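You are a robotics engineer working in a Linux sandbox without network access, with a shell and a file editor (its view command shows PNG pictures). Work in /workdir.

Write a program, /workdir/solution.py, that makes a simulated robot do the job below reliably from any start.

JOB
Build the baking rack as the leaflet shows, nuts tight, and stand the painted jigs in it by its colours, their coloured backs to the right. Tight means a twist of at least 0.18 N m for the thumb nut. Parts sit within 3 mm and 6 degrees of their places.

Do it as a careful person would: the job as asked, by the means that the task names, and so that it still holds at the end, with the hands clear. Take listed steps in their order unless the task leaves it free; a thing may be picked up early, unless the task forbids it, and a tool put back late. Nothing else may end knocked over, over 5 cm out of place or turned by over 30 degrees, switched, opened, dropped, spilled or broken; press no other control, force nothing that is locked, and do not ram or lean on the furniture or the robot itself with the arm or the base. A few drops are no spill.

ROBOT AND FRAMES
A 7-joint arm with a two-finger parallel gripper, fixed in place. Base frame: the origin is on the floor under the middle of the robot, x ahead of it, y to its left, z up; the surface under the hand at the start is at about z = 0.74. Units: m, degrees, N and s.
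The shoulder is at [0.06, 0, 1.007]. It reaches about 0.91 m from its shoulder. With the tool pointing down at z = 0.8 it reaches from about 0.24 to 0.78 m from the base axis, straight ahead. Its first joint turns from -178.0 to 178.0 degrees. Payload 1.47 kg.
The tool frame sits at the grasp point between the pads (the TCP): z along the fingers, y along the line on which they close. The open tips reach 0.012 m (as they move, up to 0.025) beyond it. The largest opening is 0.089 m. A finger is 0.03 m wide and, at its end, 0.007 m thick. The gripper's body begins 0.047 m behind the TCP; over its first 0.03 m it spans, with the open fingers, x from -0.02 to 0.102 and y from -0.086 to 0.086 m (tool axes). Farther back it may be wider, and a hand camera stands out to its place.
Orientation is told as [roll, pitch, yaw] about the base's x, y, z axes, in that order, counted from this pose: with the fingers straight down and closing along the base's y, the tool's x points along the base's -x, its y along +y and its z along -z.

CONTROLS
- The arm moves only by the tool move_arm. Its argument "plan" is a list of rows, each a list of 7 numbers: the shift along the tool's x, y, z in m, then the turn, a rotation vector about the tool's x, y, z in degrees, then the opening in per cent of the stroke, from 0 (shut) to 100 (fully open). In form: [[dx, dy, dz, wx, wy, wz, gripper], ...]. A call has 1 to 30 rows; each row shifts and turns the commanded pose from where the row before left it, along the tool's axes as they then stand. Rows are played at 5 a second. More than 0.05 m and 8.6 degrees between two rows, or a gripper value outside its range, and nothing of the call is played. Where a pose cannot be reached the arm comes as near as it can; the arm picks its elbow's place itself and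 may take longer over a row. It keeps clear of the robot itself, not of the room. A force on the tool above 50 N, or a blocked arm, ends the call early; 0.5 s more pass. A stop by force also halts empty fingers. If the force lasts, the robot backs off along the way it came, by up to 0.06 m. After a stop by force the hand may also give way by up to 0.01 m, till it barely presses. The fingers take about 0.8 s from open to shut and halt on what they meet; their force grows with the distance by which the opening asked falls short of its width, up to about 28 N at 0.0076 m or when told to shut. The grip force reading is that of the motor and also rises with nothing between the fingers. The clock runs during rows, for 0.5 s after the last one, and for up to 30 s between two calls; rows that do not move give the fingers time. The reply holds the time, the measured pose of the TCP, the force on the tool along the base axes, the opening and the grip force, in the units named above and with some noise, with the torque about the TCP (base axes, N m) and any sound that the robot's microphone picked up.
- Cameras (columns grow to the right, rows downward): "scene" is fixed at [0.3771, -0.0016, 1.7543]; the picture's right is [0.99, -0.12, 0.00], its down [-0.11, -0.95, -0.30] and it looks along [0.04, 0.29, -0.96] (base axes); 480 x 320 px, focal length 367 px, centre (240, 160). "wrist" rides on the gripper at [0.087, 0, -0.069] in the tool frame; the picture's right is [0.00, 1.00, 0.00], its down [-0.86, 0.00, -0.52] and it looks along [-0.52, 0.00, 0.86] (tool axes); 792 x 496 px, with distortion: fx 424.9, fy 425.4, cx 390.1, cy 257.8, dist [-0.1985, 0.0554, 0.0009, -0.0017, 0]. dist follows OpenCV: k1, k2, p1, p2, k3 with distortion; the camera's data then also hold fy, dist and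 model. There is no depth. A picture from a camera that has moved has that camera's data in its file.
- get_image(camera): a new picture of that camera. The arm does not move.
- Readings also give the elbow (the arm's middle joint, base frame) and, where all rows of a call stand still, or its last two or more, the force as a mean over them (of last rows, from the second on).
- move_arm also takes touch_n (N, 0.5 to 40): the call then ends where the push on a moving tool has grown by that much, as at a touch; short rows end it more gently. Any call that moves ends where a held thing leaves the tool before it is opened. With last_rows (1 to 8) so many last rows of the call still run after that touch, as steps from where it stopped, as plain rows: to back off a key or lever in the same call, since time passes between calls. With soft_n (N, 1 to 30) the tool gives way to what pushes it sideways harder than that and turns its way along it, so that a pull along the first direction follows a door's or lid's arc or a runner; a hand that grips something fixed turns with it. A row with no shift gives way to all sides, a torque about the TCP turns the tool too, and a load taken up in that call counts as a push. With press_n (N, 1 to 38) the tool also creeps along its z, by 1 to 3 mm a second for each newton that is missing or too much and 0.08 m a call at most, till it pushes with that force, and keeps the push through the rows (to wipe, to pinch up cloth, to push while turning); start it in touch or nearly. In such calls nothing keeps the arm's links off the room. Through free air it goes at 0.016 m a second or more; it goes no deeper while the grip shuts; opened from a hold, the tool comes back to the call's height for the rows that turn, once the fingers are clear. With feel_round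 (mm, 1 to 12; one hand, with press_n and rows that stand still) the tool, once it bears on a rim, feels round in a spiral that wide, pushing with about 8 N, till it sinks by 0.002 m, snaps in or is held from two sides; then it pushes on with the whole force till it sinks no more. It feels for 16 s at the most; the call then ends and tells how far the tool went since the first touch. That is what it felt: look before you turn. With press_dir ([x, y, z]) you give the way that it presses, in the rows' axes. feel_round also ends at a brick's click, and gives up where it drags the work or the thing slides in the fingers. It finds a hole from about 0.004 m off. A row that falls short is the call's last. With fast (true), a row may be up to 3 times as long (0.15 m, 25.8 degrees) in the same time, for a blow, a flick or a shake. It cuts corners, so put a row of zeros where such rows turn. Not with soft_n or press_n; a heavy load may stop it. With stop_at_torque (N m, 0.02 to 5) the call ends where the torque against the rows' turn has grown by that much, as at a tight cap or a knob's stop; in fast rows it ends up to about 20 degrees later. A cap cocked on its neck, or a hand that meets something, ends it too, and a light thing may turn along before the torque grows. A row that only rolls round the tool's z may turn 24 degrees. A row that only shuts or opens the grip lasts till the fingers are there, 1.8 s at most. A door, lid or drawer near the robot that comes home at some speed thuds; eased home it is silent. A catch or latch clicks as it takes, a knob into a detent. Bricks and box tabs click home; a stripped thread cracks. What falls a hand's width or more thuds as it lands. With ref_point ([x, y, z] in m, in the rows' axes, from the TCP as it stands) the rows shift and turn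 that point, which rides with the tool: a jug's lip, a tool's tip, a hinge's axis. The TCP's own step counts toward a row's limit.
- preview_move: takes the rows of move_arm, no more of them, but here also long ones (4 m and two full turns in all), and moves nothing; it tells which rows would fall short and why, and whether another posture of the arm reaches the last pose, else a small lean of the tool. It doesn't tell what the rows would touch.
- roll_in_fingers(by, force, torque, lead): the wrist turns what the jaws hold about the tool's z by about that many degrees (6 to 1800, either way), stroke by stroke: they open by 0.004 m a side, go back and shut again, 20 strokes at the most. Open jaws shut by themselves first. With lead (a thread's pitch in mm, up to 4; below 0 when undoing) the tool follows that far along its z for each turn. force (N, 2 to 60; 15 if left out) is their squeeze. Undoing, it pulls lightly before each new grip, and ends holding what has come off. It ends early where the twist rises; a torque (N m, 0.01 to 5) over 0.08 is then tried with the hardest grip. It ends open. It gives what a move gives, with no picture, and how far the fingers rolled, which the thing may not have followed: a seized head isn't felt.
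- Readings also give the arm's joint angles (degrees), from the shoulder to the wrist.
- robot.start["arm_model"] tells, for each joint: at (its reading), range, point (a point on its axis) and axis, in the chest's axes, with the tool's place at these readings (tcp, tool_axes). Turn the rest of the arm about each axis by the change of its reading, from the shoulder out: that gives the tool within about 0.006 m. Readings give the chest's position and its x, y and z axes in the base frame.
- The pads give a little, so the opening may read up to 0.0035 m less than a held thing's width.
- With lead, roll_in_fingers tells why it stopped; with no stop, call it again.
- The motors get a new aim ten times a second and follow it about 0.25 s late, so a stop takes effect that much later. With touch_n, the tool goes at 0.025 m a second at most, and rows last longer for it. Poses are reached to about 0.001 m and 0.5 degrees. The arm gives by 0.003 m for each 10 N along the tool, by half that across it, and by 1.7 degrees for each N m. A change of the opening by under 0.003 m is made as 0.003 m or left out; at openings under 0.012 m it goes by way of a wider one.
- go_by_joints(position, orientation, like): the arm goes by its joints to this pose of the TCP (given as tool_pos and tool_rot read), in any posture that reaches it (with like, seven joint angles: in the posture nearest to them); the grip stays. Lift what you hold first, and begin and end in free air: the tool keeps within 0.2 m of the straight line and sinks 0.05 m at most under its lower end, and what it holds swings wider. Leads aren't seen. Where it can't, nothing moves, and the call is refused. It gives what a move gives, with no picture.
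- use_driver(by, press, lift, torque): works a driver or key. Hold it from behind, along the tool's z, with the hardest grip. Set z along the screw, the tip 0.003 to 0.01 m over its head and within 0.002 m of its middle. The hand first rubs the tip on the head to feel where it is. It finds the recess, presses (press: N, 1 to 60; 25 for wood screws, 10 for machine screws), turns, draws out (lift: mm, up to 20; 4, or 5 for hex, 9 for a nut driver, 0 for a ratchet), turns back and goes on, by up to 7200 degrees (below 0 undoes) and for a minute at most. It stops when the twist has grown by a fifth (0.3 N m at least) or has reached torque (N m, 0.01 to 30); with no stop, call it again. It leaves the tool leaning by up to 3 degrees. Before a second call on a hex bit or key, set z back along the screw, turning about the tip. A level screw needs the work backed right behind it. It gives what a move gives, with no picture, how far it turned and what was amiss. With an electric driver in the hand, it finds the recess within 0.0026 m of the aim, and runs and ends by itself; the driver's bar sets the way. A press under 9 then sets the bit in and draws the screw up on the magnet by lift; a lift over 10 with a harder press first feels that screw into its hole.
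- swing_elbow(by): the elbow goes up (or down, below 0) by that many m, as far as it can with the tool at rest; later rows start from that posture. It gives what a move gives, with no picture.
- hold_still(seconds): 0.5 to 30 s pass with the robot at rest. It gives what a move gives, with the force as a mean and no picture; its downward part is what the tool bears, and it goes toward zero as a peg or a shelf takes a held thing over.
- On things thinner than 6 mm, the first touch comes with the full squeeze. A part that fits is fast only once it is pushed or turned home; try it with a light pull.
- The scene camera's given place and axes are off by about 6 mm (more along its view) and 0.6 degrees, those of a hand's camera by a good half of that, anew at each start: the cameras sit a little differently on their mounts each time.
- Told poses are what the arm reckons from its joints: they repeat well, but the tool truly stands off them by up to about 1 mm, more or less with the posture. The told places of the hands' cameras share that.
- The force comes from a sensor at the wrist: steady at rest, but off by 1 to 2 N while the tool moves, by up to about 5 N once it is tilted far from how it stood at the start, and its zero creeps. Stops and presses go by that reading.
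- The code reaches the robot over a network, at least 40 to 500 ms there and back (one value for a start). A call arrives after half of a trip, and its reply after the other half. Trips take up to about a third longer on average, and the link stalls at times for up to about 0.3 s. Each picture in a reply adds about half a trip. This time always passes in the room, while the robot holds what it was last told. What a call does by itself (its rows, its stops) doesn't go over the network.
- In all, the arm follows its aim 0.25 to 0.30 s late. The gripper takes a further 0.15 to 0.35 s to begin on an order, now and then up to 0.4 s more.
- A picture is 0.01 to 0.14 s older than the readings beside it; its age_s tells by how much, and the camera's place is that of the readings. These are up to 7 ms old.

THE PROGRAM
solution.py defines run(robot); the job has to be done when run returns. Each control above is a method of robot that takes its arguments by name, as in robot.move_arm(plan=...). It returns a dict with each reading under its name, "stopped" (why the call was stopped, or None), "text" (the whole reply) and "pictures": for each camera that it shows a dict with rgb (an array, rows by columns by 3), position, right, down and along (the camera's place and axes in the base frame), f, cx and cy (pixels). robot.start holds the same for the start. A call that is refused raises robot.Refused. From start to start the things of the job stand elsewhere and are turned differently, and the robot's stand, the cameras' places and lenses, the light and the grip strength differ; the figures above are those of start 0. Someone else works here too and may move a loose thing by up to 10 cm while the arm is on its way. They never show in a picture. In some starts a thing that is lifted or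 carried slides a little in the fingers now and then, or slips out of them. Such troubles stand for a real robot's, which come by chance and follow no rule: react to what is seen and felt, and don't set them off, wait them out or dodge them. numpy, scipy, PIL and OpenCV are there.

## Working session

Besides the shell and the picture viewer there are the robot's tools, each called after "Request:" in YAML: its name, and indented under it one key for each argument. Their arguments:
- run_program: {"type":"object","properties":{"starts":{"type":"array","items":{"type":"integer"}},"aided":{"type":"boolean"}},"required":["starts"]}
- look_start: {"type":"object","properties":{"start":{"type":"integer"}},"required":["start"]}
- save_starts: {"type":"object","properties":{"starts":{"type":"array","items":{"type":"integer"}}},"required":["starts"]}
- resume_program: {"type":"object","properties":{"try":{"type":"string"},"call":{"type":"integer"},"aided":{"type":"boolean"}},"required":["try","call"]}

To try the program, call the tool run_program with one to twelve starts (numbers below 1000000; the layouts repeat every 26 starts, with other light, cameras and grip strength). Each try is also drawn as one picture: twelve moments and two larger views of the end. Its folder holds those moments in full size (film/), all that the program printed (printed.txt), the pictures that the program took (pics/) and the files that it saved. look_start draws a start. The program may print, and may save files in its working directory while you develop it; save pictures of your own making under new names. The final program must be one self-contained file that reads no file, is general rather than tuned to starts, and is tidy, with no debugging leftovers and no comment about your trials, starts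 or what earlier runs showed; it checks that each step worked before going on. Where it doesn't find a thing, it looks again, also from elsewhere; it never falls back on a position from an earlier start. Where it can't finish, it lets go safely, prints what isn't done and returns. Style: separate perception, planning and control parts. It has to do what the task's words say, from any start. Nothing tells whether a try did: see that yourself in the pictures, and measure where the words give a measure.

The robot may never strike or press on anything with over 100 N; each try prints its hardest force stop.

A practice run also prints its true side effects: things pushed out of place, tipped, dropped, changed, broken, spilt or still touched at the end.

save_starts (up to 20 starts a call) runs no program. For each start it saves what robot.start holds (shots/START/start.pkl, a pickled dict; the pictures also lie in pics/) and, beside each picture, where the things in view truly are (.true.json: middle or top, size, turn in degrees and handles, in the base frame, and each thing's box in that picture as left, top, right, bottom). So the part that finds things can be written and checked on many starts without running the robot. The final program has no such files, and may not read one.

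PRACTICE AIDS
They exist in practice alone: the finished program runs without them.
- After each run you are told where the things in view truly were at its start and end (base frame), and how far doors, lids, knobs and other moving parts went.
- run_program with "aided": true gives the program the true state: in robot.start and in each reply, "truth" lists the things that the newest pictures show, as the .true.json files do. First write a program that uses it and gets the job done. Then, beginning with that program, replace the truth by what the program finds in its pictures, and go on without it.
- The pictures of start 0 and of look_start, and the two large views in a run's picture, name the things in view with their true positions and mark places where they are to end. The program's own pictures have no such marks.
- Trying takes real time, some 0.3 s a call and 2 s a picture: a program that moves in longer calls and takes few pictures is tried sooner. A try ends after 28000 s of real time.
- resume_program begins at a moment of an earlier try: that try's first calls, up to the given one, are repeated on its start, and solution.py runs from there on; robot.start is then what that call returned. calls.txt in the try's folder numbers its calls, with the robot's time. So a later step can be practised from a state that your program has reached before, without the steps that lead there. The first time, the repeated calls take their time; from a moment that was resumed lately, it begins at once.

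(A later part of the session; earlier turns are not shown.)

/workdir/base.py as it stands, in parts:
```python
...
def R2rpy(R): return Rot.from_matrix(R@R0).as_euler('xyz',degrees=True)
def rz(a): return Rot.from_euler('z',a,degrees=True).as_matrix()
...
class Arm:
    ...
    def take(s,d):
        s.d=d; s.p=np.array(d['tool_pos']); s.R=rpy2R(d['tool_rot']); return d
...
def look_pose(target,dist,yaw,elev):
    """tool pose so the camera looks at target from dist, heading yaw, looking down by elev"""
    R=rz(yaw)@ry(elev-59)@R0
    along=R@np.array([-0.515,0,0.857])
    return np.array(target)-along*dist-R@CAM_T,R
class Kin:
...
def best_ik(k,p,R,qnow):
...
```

View /workdir/v/a.png

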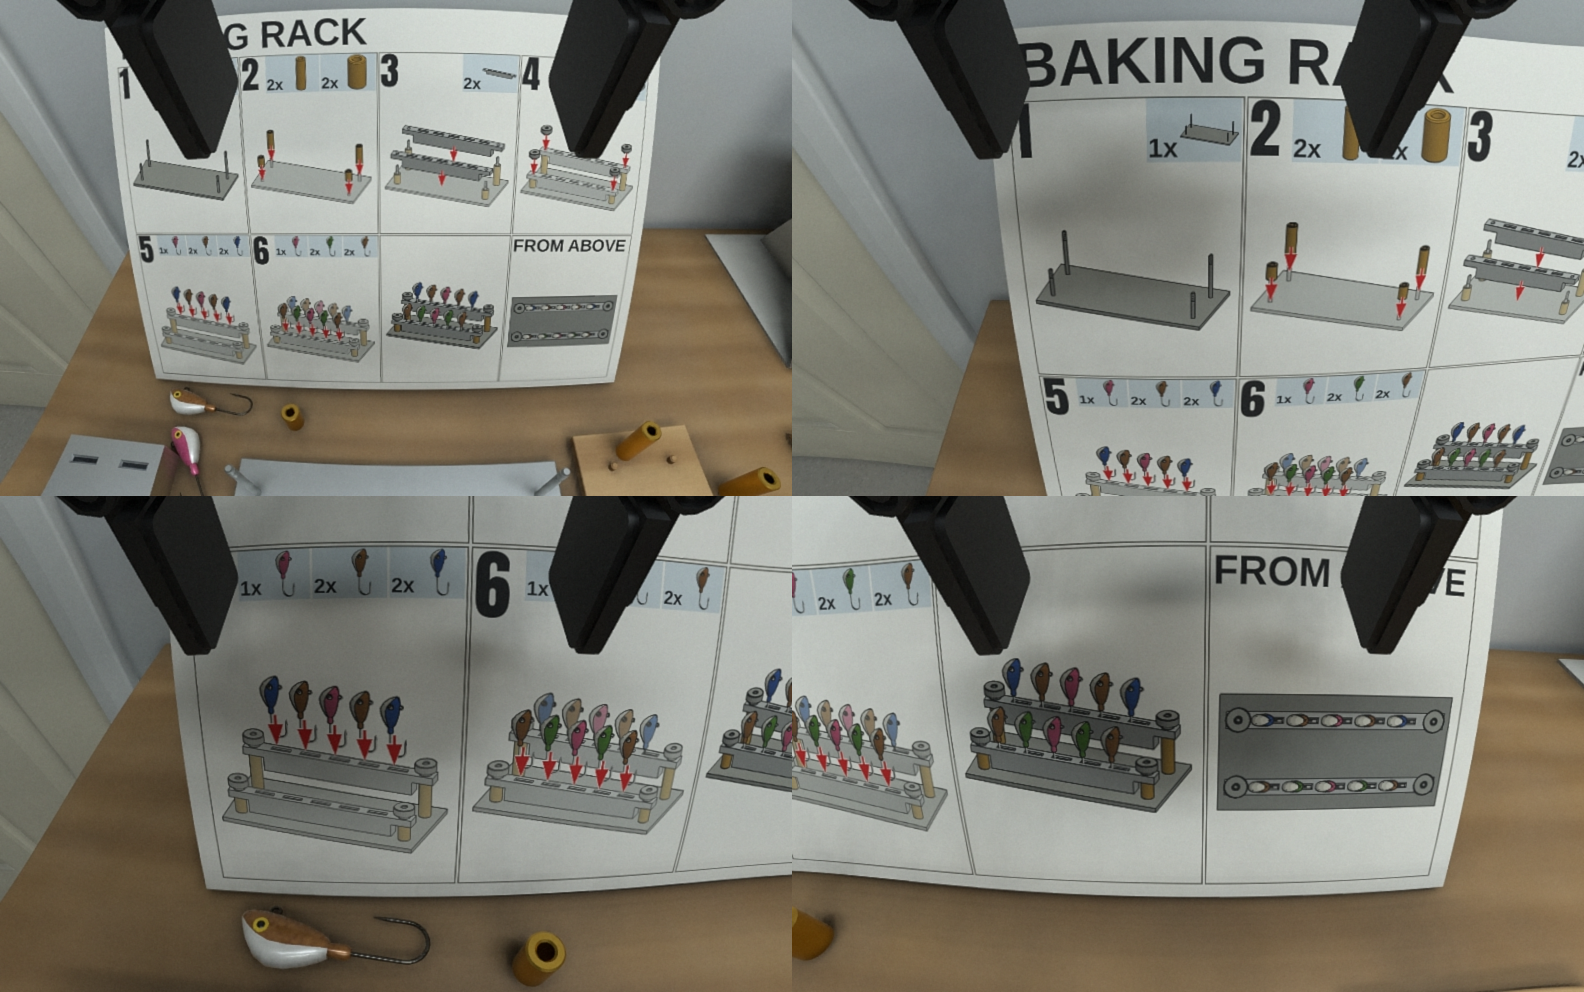

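View /workdir/v/b.png

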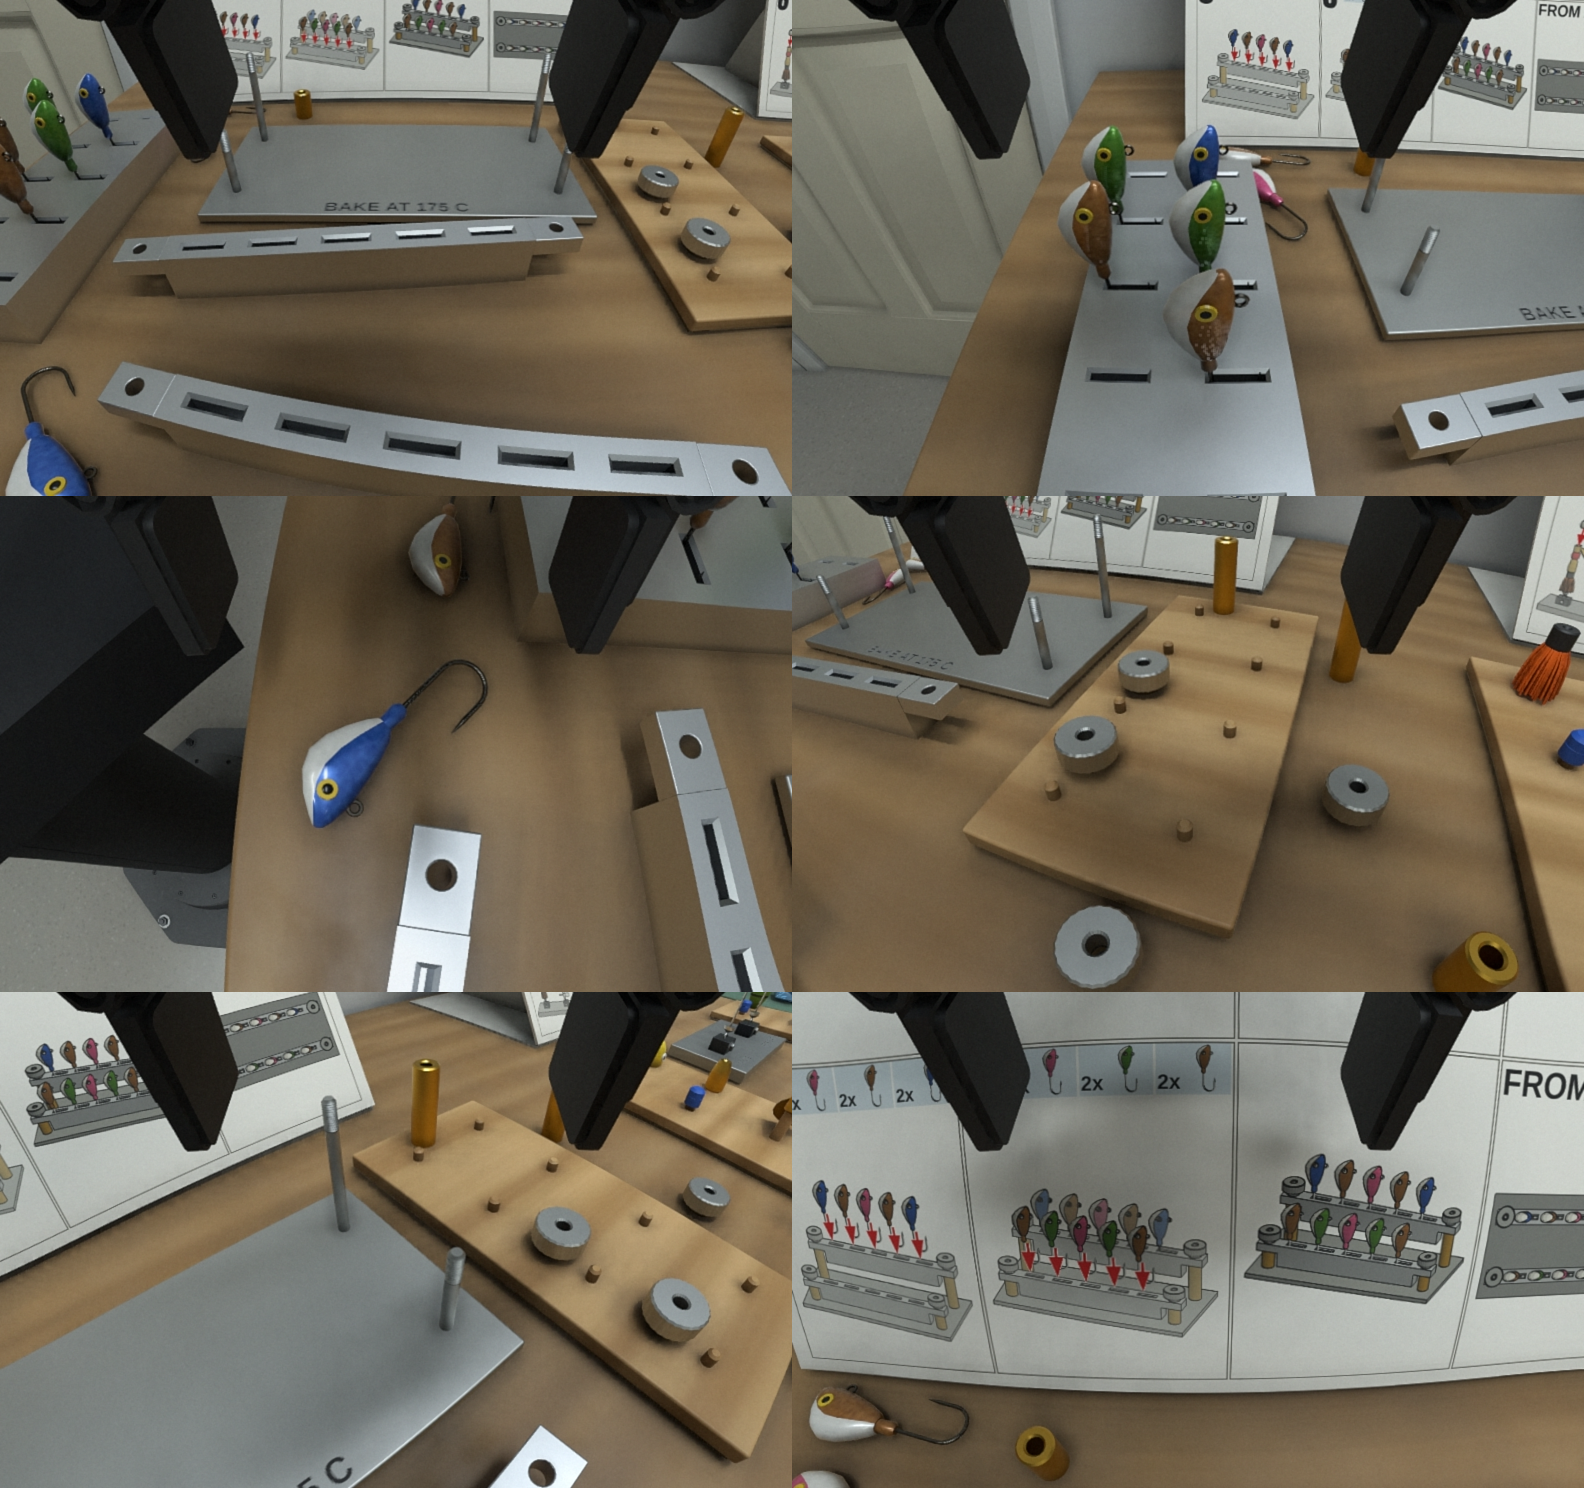

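Request:
look_start:
  start: 3

```text
t: 0.0
tool_pos: [0.3905, 0.0292, 1.0479]
tool_rot: [0.0, 0.0, 0.0]
contact_force: [0.0, 0.0, 0.0]
wrist_torque: [0.0, 0.0, 0.0]
width: 0.0887
grasp_force: 0.1
joint angles: [73.4, -49.4, -45.9, 128.2, -33.1, 90.7, -141.0]
elbow: [0.0389, -0.201, 1.225]
chest position: [0.0, 0.0001, 1.0072]
chest axes: [[1.0, 0.0, 0.0], [0.0, 1.0, 0.0], [0.0, 0.0, 1.0]]
pictures: runs/005_start3/pics/000_scene.png, runs/005_start3/pics/000_wrist.png
```

```bash
cd /workdir; python3 -m pip list 2>/dev/null | head -40; which gcc g++ cc clang; lscpu | egrep 'Model name|Flags' | cut -c1-1200; python3 -c "
import numpy as np,time
a=np.random.rand(2000,2000).astype('f4');t=time.time();a@a;print(16/(time.time()-t),'GFLOPs')"; python3 --version
```

```text
131.41645484845043 GFLOPs
Python 3.13.15which: no gcc in (/usr/local/sbin:/usr/local/bin:/usr/sbin:/usr/bin:/sbin:/bin)
which: no g++ in (/usr/local/sbin:/usr/local/bin:/usr/sbin:/usr/bin:/sbin:/bin)
which: no cc in (/usr/local/sbin:/usr/local/bin:/usr/sbin:/usr/bin:/sbin:/bin)
which: no clang in (/usr/local/sbin:/usr/local/bin:/usr/sbin:/usr/bin:/sbin:/bin)
bash: lscpu: command not found
```

View /workdir/runs/005_start3/pics/000_scene.png

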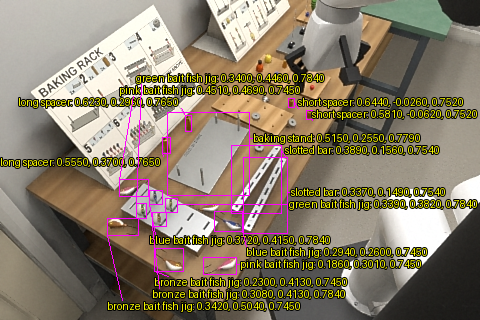

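```bash
cd /workdir
cat > solution.py <<'E'
import sys,os,time
sys.path.insert(0,'/workdir')
from base import *
def run(robot):
    a=Arm(robot);k=Kin(robot.start)
    st=[t for t in robot.start['truth'] if t['name']=='baking stand'][0]
    c=np.array(st['centre']);c[2]=0.74; yaw=(st['yaw']+135)%180-45
    u=rz(yaw)@[0,-1,0]; v=rz(yaw)@[1,0,0]; z=np.array([0,0,1.])
    log=[]
    def shot(tg,dist,opts):
      for yw,el in opts:
        p,R=look_pose(tg,dist,yw,el)
        q=best_ik(k,p,R,np.array(a.d['joint angles']))
        if q is None: print('no ik');continue
        try: d=a.take(robot.go_by_joints(position=p.tolist(),orientation=R2rpy(R).tolist(),like=q.tolist()))
        except robot.Refused as e: print('refused',str(e)[:100],q.round(0));continue
        if d['stopped']: print(d['stopped'])
        g=robot.get_image(camera='wrist')
        d=dict(d); d['truth']=g['truth']
        log.append((d,g['pictures']['wrist']));return
    o=yaw+180
    for uu,vv in ((0,0.03),(0.24,0.03),(0.24,-0.17),(0,-0.17),(-0.24,-0.17),(-0.24,0.03)):
        shot(c+uu*u+vv*v,0.31,[(o,90),(o,75),(o,60),(o,100)])
    shot(c-0.22*u+0.0*v,0.31,[(yaw+90,65),(yaw+110,65)])
    shot(c+0.03*z,0.27,[(yaw+90,59),(yaw+110,59)])
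    shot(c+0.03*z,0.27,[(yaw-90,59),(yaw-110,59)])
    shot(c+0.23*u-0.07*v,0.31,[(yaw-90,65),(yaw-110,65)])
    pickle.dump(log,open('log.pkl','wb'))
E
```

```text
(no output)
```

Request:
run_program:
  starts: [0,1,2,3]
  aided: true

```text
start 0: the program ran to its end; ended at 32 s after 20 calls; force stops 0; side effects: none; picture: runs/006_start0/film.png
truly, at the start (base frame, m): baking stand middle [0.522, 0.269, 0.779], turned -45.0 degrees; slotted bar middle [0.381, 0.115, 0.754], turned -54.0 degrees; short spacer middle [0.53, 0.399, 0.752], turned -160.0 degrees; short spacer middle [0.648, -0.059, 0.752], turned -6.0 degrees; slotted bar middle [0.429, 0.21, 0.754], turned -40.0 degrees; long spacer middle [0.729, 0.097, 0.765], turned -166.0 degrees; long spacer middle [0.695, 0.184, 0.777], turned -134.0 degrees; blue bait fish jig middle [0.372, 0.415, 0.784], turned -45.0 degrees; bronze bait fish jig middle [0.226, 0.31, 0.745], turned 32.0 degrees; pink bait fish jig middle [0.44, 0.424, 0.745], turned 166.0 degrees; bronze bait fish jig middle [0.308, 0.413, 0.784], turned -45.0 degrees; blue bait fish jig middle [0.276, 0.224, 0.745], turned 2.0 degrees; bronze bait fish jig middle [0.482, 0.463, 0.745], turned 38.0 degrees; green bait fish jig middle [0.339, 0.382, 0.784], turned -45.0 degrees; pink bait fish jig middle [0.149, 0.305, 0.745], turned -65.0 degrees; green bait fish jig middle [0.34, 0.446, 0.784], turned -45.0 degrees
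truly, at the end (base frame, m): baking stand middle [0.522, 0.269, 0.779], turned -45.0 degrees; slotted bar middle [0.381, 0.115, 0.754], turned -54.0 degrees; short spacer middle [0.53, 0.399, 0.752], turned -160.0 degrees; short spacer middle [0.648, -0.059, 0.752], turned -6.0 degrees; slotted bar middle [0.429, 0.21, 0.754], turned -40.0 degrees; long spacer middle [0.729, 0.097, 0.765], turned -166.0 degrees; long spacer middle [0.695, 0.184, 0.777], turned -134.0 degrees; blue bait fish jig middle [0.372, 0.415, 0.784], turned -45.0 degrees; bronze bait fish jig middle [0.226, 0.31, 0.745], turned 32.0 degrees; pink bait fish jig middle [0.44, 0.424, 0.745], turned 166.0 degrees; bronze bait fish jig middle [0.308, 0.413, 0.784], turned -45.0 degrees; blue bait fish jig middle [0.276, 0.224, 0.745], turned 2.0 degrees; bronze bait fish jig middle [0.482, 0.463, 0.745], turned 38.0 degrees; green bait fish jig middle [0.339, 0.382, 0.784], turned -45.0 degrees; pink bait fish jig middle [0.149, 0.305, 0.745], turned -65.0 degrees; green bait fish jig middle [0.34, 0.446, 0.784], turned -45.0 degrees

start 1: the program ran to its end; ended at 28 s after 20 calls; force stops 0; side effects: none; picture: runs/006_start1/film.png
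truly, at the start (base frame, m): baking stand middle [0.535, 0.382, 0.779], turned -48.0 degrees; slotted bar middle [0.368, 0.198, 0.754], turned -62.0 degrees; short spacer middle [0.74, 0.178, 0.752], turned -114.0 degrees; short spacer middle [0.697, 0.096, 0.752], turned -117.0 degrees; slotted bar middle [0.416, 0.25, 0.754], turned -46.0 degrees; long spacer middle [0.718, 0.119, 0.765], turned -52.0 degrees; long spacer middle [0.469, 0.06, 0.765], turned -98.0 degrees; blue bait fish jig middle [0.372, 0.486, 0.784], turned -45.0 degrees; bronze bait fish jig middle [0.22, 0.4, 0.745], turned 33.0 degrees; pink bait fish jig middle [0.404, 0.518, 0.784], turned -45.0 degrees; bronze bait fish jig middle [0.308, 0.484, 0.784], turned -45.0 degrees; blue bait fish jig middle [0.237, 0.304, 0.745], turned 67.0 degrees; bronze bait fish jig middle [0.354, 0.625, 0.743], turned 85.0 degrees; green bait fish jig middle [0.425, 0.322, 0.745], turned -170.0 degrees; pink bait fish jig middle [0.187, 0.366, 0.745], turned 120.0 degrees; green bait fish jig middle [0.34, 0.517, 0.784], turned -45.0 degrees
truly, at the end (base frame, m): baking stand middle [0.535, 0.382, 0.779], turned -48.0 degrees; slotted bar middle [0.368, 0.198, 0.754], turned -62.0 degrees; short spacer middle [0.74, 0.178, 0.752], turned -114.0 degrees; short spacer middle [0.697, 0.096, 0.752], turned -117.0 degrees; slotted bar middle [0.416, 0.25, 0.754], turned -46.0 degrees; long spacer middle [0.718, 0.119, 0.765], turned -52.0 degrees; long spacer middle [0.469, 0.06, 0.765], turned -98.0 degrees; blue bait fish jig middle [0.372, 0.486, 0.784], turned -45.0 degrees; bronze bait fish jig middle [0.22, 0.4, 0.745], turned 33.0 degrees; pink bait fish jig middle [0.404, 0.518, 0.784],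 turned -45.0 degrees; bronze bait fish jig middle [0.308, 0.484, 0.784], turned -45.0 degrees; blue bait fish jig middle [0.237, 0.304, 0.745], turned 67.0 degrees; bronze bait fish jig middle [0.354, 0.625, 0.743], turned 85.0 degrees; green bait fish jig middle [0.425, 0.322, 0.745], turned -170.0 degrees; pink bait fish jig middle [0.187, 0.366, 0.745], turned 120.0 degrees; green bait fish jig middle [0.34, 0.517, 0.784], turned -45.0 degrees

start 2: the program ran to its end; ended at 30 s after 20 calls; force stops 0; side effects: none; picture: runs/006_start2/film.png
truly, at the start (base frame, m): baking stand middle [0.517, 0.271, 0.779], turned -43.0 degrees; slotted bar middle [0.4, 0.172, 0.754], turned -42.0 degrees; short spacer middle [0.689, 0.217, 0.747], turned 138.0 degrees; short spacer middle [0.629, 0.158, 0.764], turned 24.0 degrees; slotted bar middle [0.433, 0.221, 0.754], turned -44.0 degrees; long spacer middle [0.776, 0.17, 0.765], turned -14.0 degrees; long spacer middle [0.792, 0.13, 0.765], turned -83.0 degrees; blue bait fish jig middle [0.372, 0.415, 0.784], turned -45.0 degrees; bronze bait fish jig middle [0.275, 0.381, 0.784], turned -45.0 degrees; pink bait fish jig middle [0.449, 0.428, 0.745], turned -3.0 degrees; bronze bait fish jig middle [0.308, 0.413, 0.784], turned -45.0 degrees; blue bait fish jig middle [0.223, 0.279, 0.745], turned 22.0 degrees; bronze bait fish jig middle [0.428, 0.502, 0.745], turned 11.0 degrees; green bait fish jig middle [0.339, 0.382, 0.784], turned -45.0 degrees; pink bait fish jig middle [0.185, 0.324, 0.745], turned 179.0 degrees; green bait fish jig middle [0.322, 0.473, 0.745], turned 152.0 degrees
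truly, at the end (base frame, m): baking stand middle [0.517, 0.271, 0.779], turned -43.0 degrees; slotted bar middle [0.4, 0.172, 0.754], turned -42.0 degrees; short spacer middle [0.689, 0.217, 0.747], turned 138.0 degrees; short spacer middle [0.629, 0.158, 0.764], turned 24.0 degrees; slotted bar middle [0.433, 0.221, 0.754], turned -44.0 degrees; long spacer middle [0.776, 0.17, 0.765], turned -14.0 degrees; long spacer middle [0.792, 0.13, 0.765], turned -83.0 degrees; blue bait fish jig middle [0.372, 0.415, 0.784], turned -45.0 degrees; bronze bait fish jig middle [0.275, 0.381, 0.784], turned -45.0 degrees; pink bait fish jig middle [0.449, 0.428, 0.745], turned -3.0 degrees; bronze bait fish jig middle [0.308, 0.413, 0.784], turned -45.0 degrees; blue bait fish jig middle [0.223, 0.279, 0.745], turned 22.0 degrees; bronze bait fish jig middle [0.428, 0.502, 0.745], turned 11.0 degrees; green bait fish jig middle [0.339, 0.382, 0.784], turned -45.0 degrees; pink bait fish jig middle [0.185, 0.324, 0.745], turned 179.0 degrees; green bait fish jig middle [0.322, 0.473, 0.745], turned 152.0 degrees

start 3: the program ran to its end; ended at 30 s after 20 calls; force stops 0; side effects: none; picture: runs/006_start3/film.png
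truly, at the start (base frame, m): baking stand middle [0.515, 0.255, 0.779], turned 140.0 degrees; slotted bar middle [0.389, 0.156, 0.754], turned -45.0 degrees; short spacer middle [0.644, -0.026, 0.752], turned 84.0 degrees; short spacer middle [0.581, -0.062, 0.752], turned 170.0 degrees; slotted bar middle [0.337, 0.149, 0.754], turned -40.0 degrees; long spacer middle [0.555, 0.37, 0.765], turned -158.0 degrees; long spacer middle [0.623, 0.296, 0.765], turned -89.0 degrees; blue bait fish jig middle [0.372, 0.415, 0.784], turned -45.0 degrees; bronze bait fish jig middle [0.23, 0.413, 0.745], turned -47.0 degrees; pink bait fish jig middle [0.451, 0.469, 0.745], turned 18.0 degrees; bronze bait fish jig middle [0.308, 0.413, 0.784], turned -45.0 degrees; blue bait fish jig middle [0.294, 0.26, 0.745], turned -47.0 degrees; bronze bait fish jig middle [0.342, 0.504, 0.745], turned 152.0 degrees; green bait fish jig middle [0.339, 0.382, 0.784], turned -45.0 degrees; pink bait fish jig middle [0.186, 0.301, 0.745], turned 11.0 degrees; green bait fish jig middle [0.34, 0.446, 0.784], turned -45.0 degrees
truly, at the end (base frame, m): baking stand middle [0.515, 0.255, 0.779], turned 140.0 degrees; slotted bar middle [0.389, 0.156, 0.754], turned -45.0 degrees; short spacer middle [0.644, -0.026, 0.752], turned 84.0 degrees; short spacer middle [0.581, -0.062, 0.752], turned 170.0 degrees; slotted bar middle [0.337, 0.149, 0.754], turned -40.0 degrees; long spacer middle [0.555, 0.37, 0.765], turned -158.0 degrees; long spacer middle [0.623, 0.296, 0.765], turned -89.0 degrees; blue bait fish jig middle [0.372, 0.415, 0.784], turned -45.0 degrees; bronze bait fish jig middle [0.23, 0.413, 0.745], turned -47.0 degrees; pink bait fish jig middle [0.451, 0.469,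 0.745], turned 18.0 degrees; bronze bait fish jig middle [0.308, 0.413, 0.784], turned -45.0 degrees; blue bait fish jig middle [0.294, 0.26, 0.745], turned -47.0 degrees; bronze bait fish jig middle [0.342, 0.504, 0.745], turned 152.0 degrees; green bait fish jig middle [0.339, 0.382, 0.784], turned -45.0 degrees; pink bait fish jig middle [0.186, 0.301, 0.745], turned 11.0 degrees; green bait fish jig middle [0.34, 0.446, 0.784], turned -45.0 degrees
```

```bash
cd /workdir; ls -l --time-style=full-iso runs/*/log.pkl runs/*/solution.py | tail -12
```

```text
-rw-r--r-- 1 agent agent      991 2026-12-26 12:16:39.747242443 +0000 runs/003_start0/solution.py
-rw-r--r-- 1 agent agent 11822319 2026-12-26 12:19:01.180505799 +0000 runs/004_start0/log.pkl
-rw-r--r-- 1 agent agent     1398 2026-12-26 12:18:09.437199233 +0000 runs/004_start0/solution.py
-rw-r--r-- 1 agent agent 11822326 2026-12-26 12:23:35.224493492 +0000 runs/006_start0/log.pkl
-rw-r--r-- 1 agent agent     1328 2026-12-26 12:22:44.928985453 +0000 runs/006_start0/solution.py
-rw-r--r-- 1 agent agent 11822351 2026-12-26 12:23:30.996493682 +0000 runs/006_start1/log.pkl
-rw-r--r-- 1 agent agent     1328 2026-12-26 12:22:45.761399356 +0000 runs/006_start1/solution.py
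-rw-r--r-- 1 agent agent 11822304 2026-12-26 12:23:34.464493527 +0000 runs/006_start2/log.pkl
-rw-r--r-- 1 agent agent     1328 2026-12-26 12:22:45.651317695 +0000 runs/006_start2/solution.py
-rw-r--r-- 1 agent agent 11822306 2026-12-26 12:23:34.668493517 +0000 runs/006_start3/log.pkl
-rw-r--r-- 1 agent agent     1328 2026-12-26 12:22:46.694847894 +0000 runs/006_start3/solution.py
```

```bash
cd /workdir; cat runs/006_start*/printed.txt; cat > mont.py <<'E'
import pickle,cv2,numpy as np,sys
def mont(ims,nc,path,sc=1):
    ims=list(ims)
    while len(ims)%nc: ims.append(np.zeros_like(ims[0]))
    m=np.vstack([np.hstack(ims[i:i+nc]) for i in range(0,len(ims),nc)])
    cv2.imwrite(path,cv2.resize(m,None,fx=sc,fy=sc,interpolation=cv2.INTER_AREA if sc<1 else cv2.INTER_CUBIC))
if __name__=='__main__':
    L=pickle.load(open(sys.argv[1],'rb'))
    idx=eval(sys.argv[2])
    mont([L[i][1]['rgb'][:,:,::-1] for i in idx],2,'v/a.png',float(sys.argv[3]) if len(sys.argv)>3 else 1)
E
python3 mont.py runs/006_start3/log.pkl "[5,1,4,2,6,7]"
```

```text
(no output)
```

View /workdir/v/a.png

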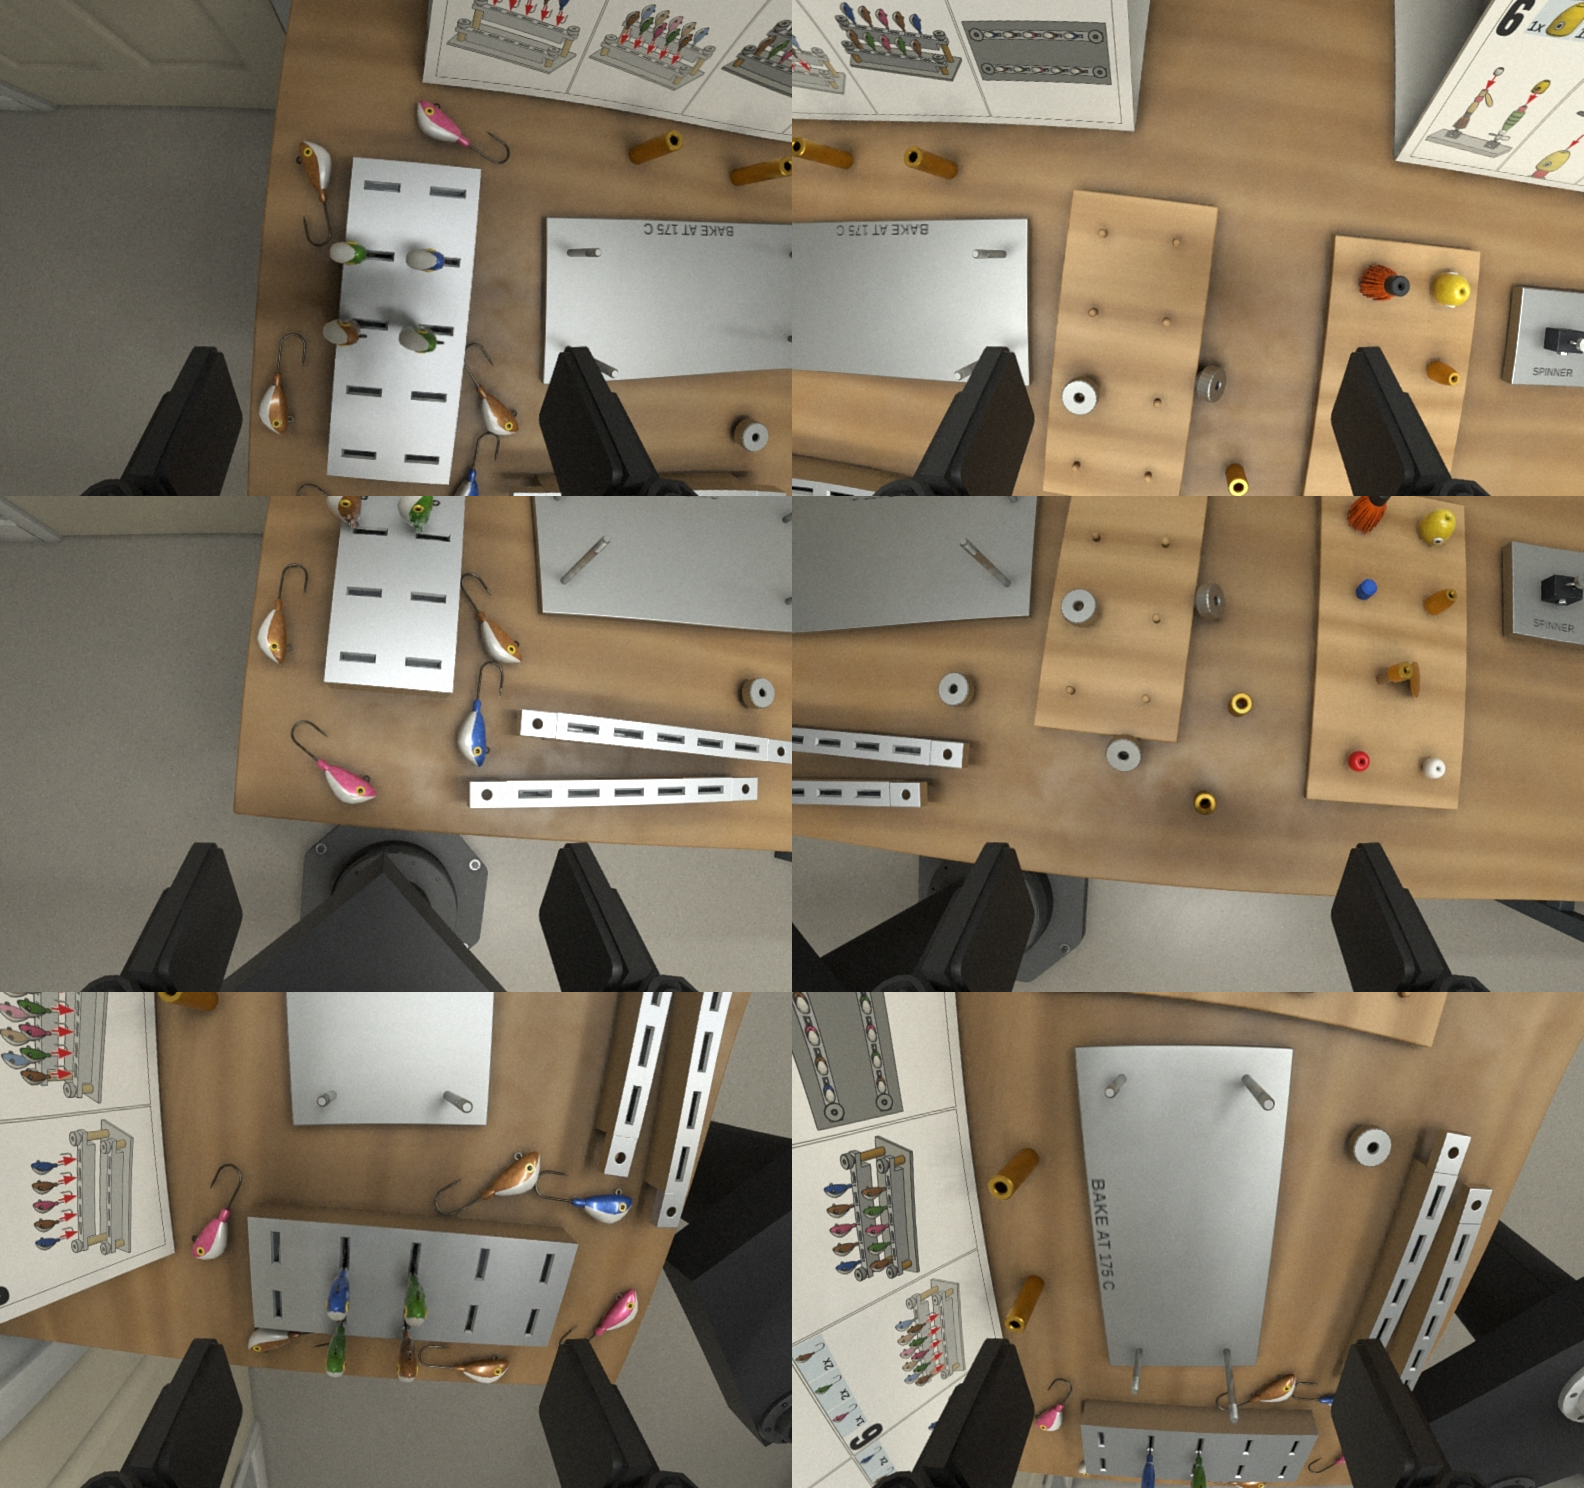

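```bash
cd /workdir; python3 - <<'E'
s=open('solution.py').read()
s=s.replace("    pickle.dump(log,open('log.pkl','wb'))","""    rng=np.random.default_rng(int(c[0]*1e5+a.p[0]*1e4))
    T=[np.array(t['centre']) for t in robot.start['truth'] if 'jig' in t['name'] or 'spacer' in t['name']]
    T+=[c+0.2*u-0.12*v,c+0.27*u-0.1*v,c+0.16*u-0.18*v]
    T=[T[i] for i in rng.permutation(len(T))[:10]]
    T.sort(key=lambda t:-(t-c)@u)
    for t in T:
        for tr in range(30):
            yw=o+rng.uniform(-110,110);el=rng.uniform(45,90);dist=rng.uniform(0.19,0.25)
            p,R=look_pose(t,dist,yw,el);cam=p+R@CAM_T
            if p[2]<0.865 or (cam-c)@v>0.13 or (p-c)@v>0.1: continue
            n=len(log);shot(t+rng.normal(0,0.015,3)*[1,1,0],dist,[(yw,el)])
            if len(log)>n:break
    pickle.dump(log,open('log.pkl','wb'))""")
open('solution.py','w').write(s)
E
```

```text
(no output)
```

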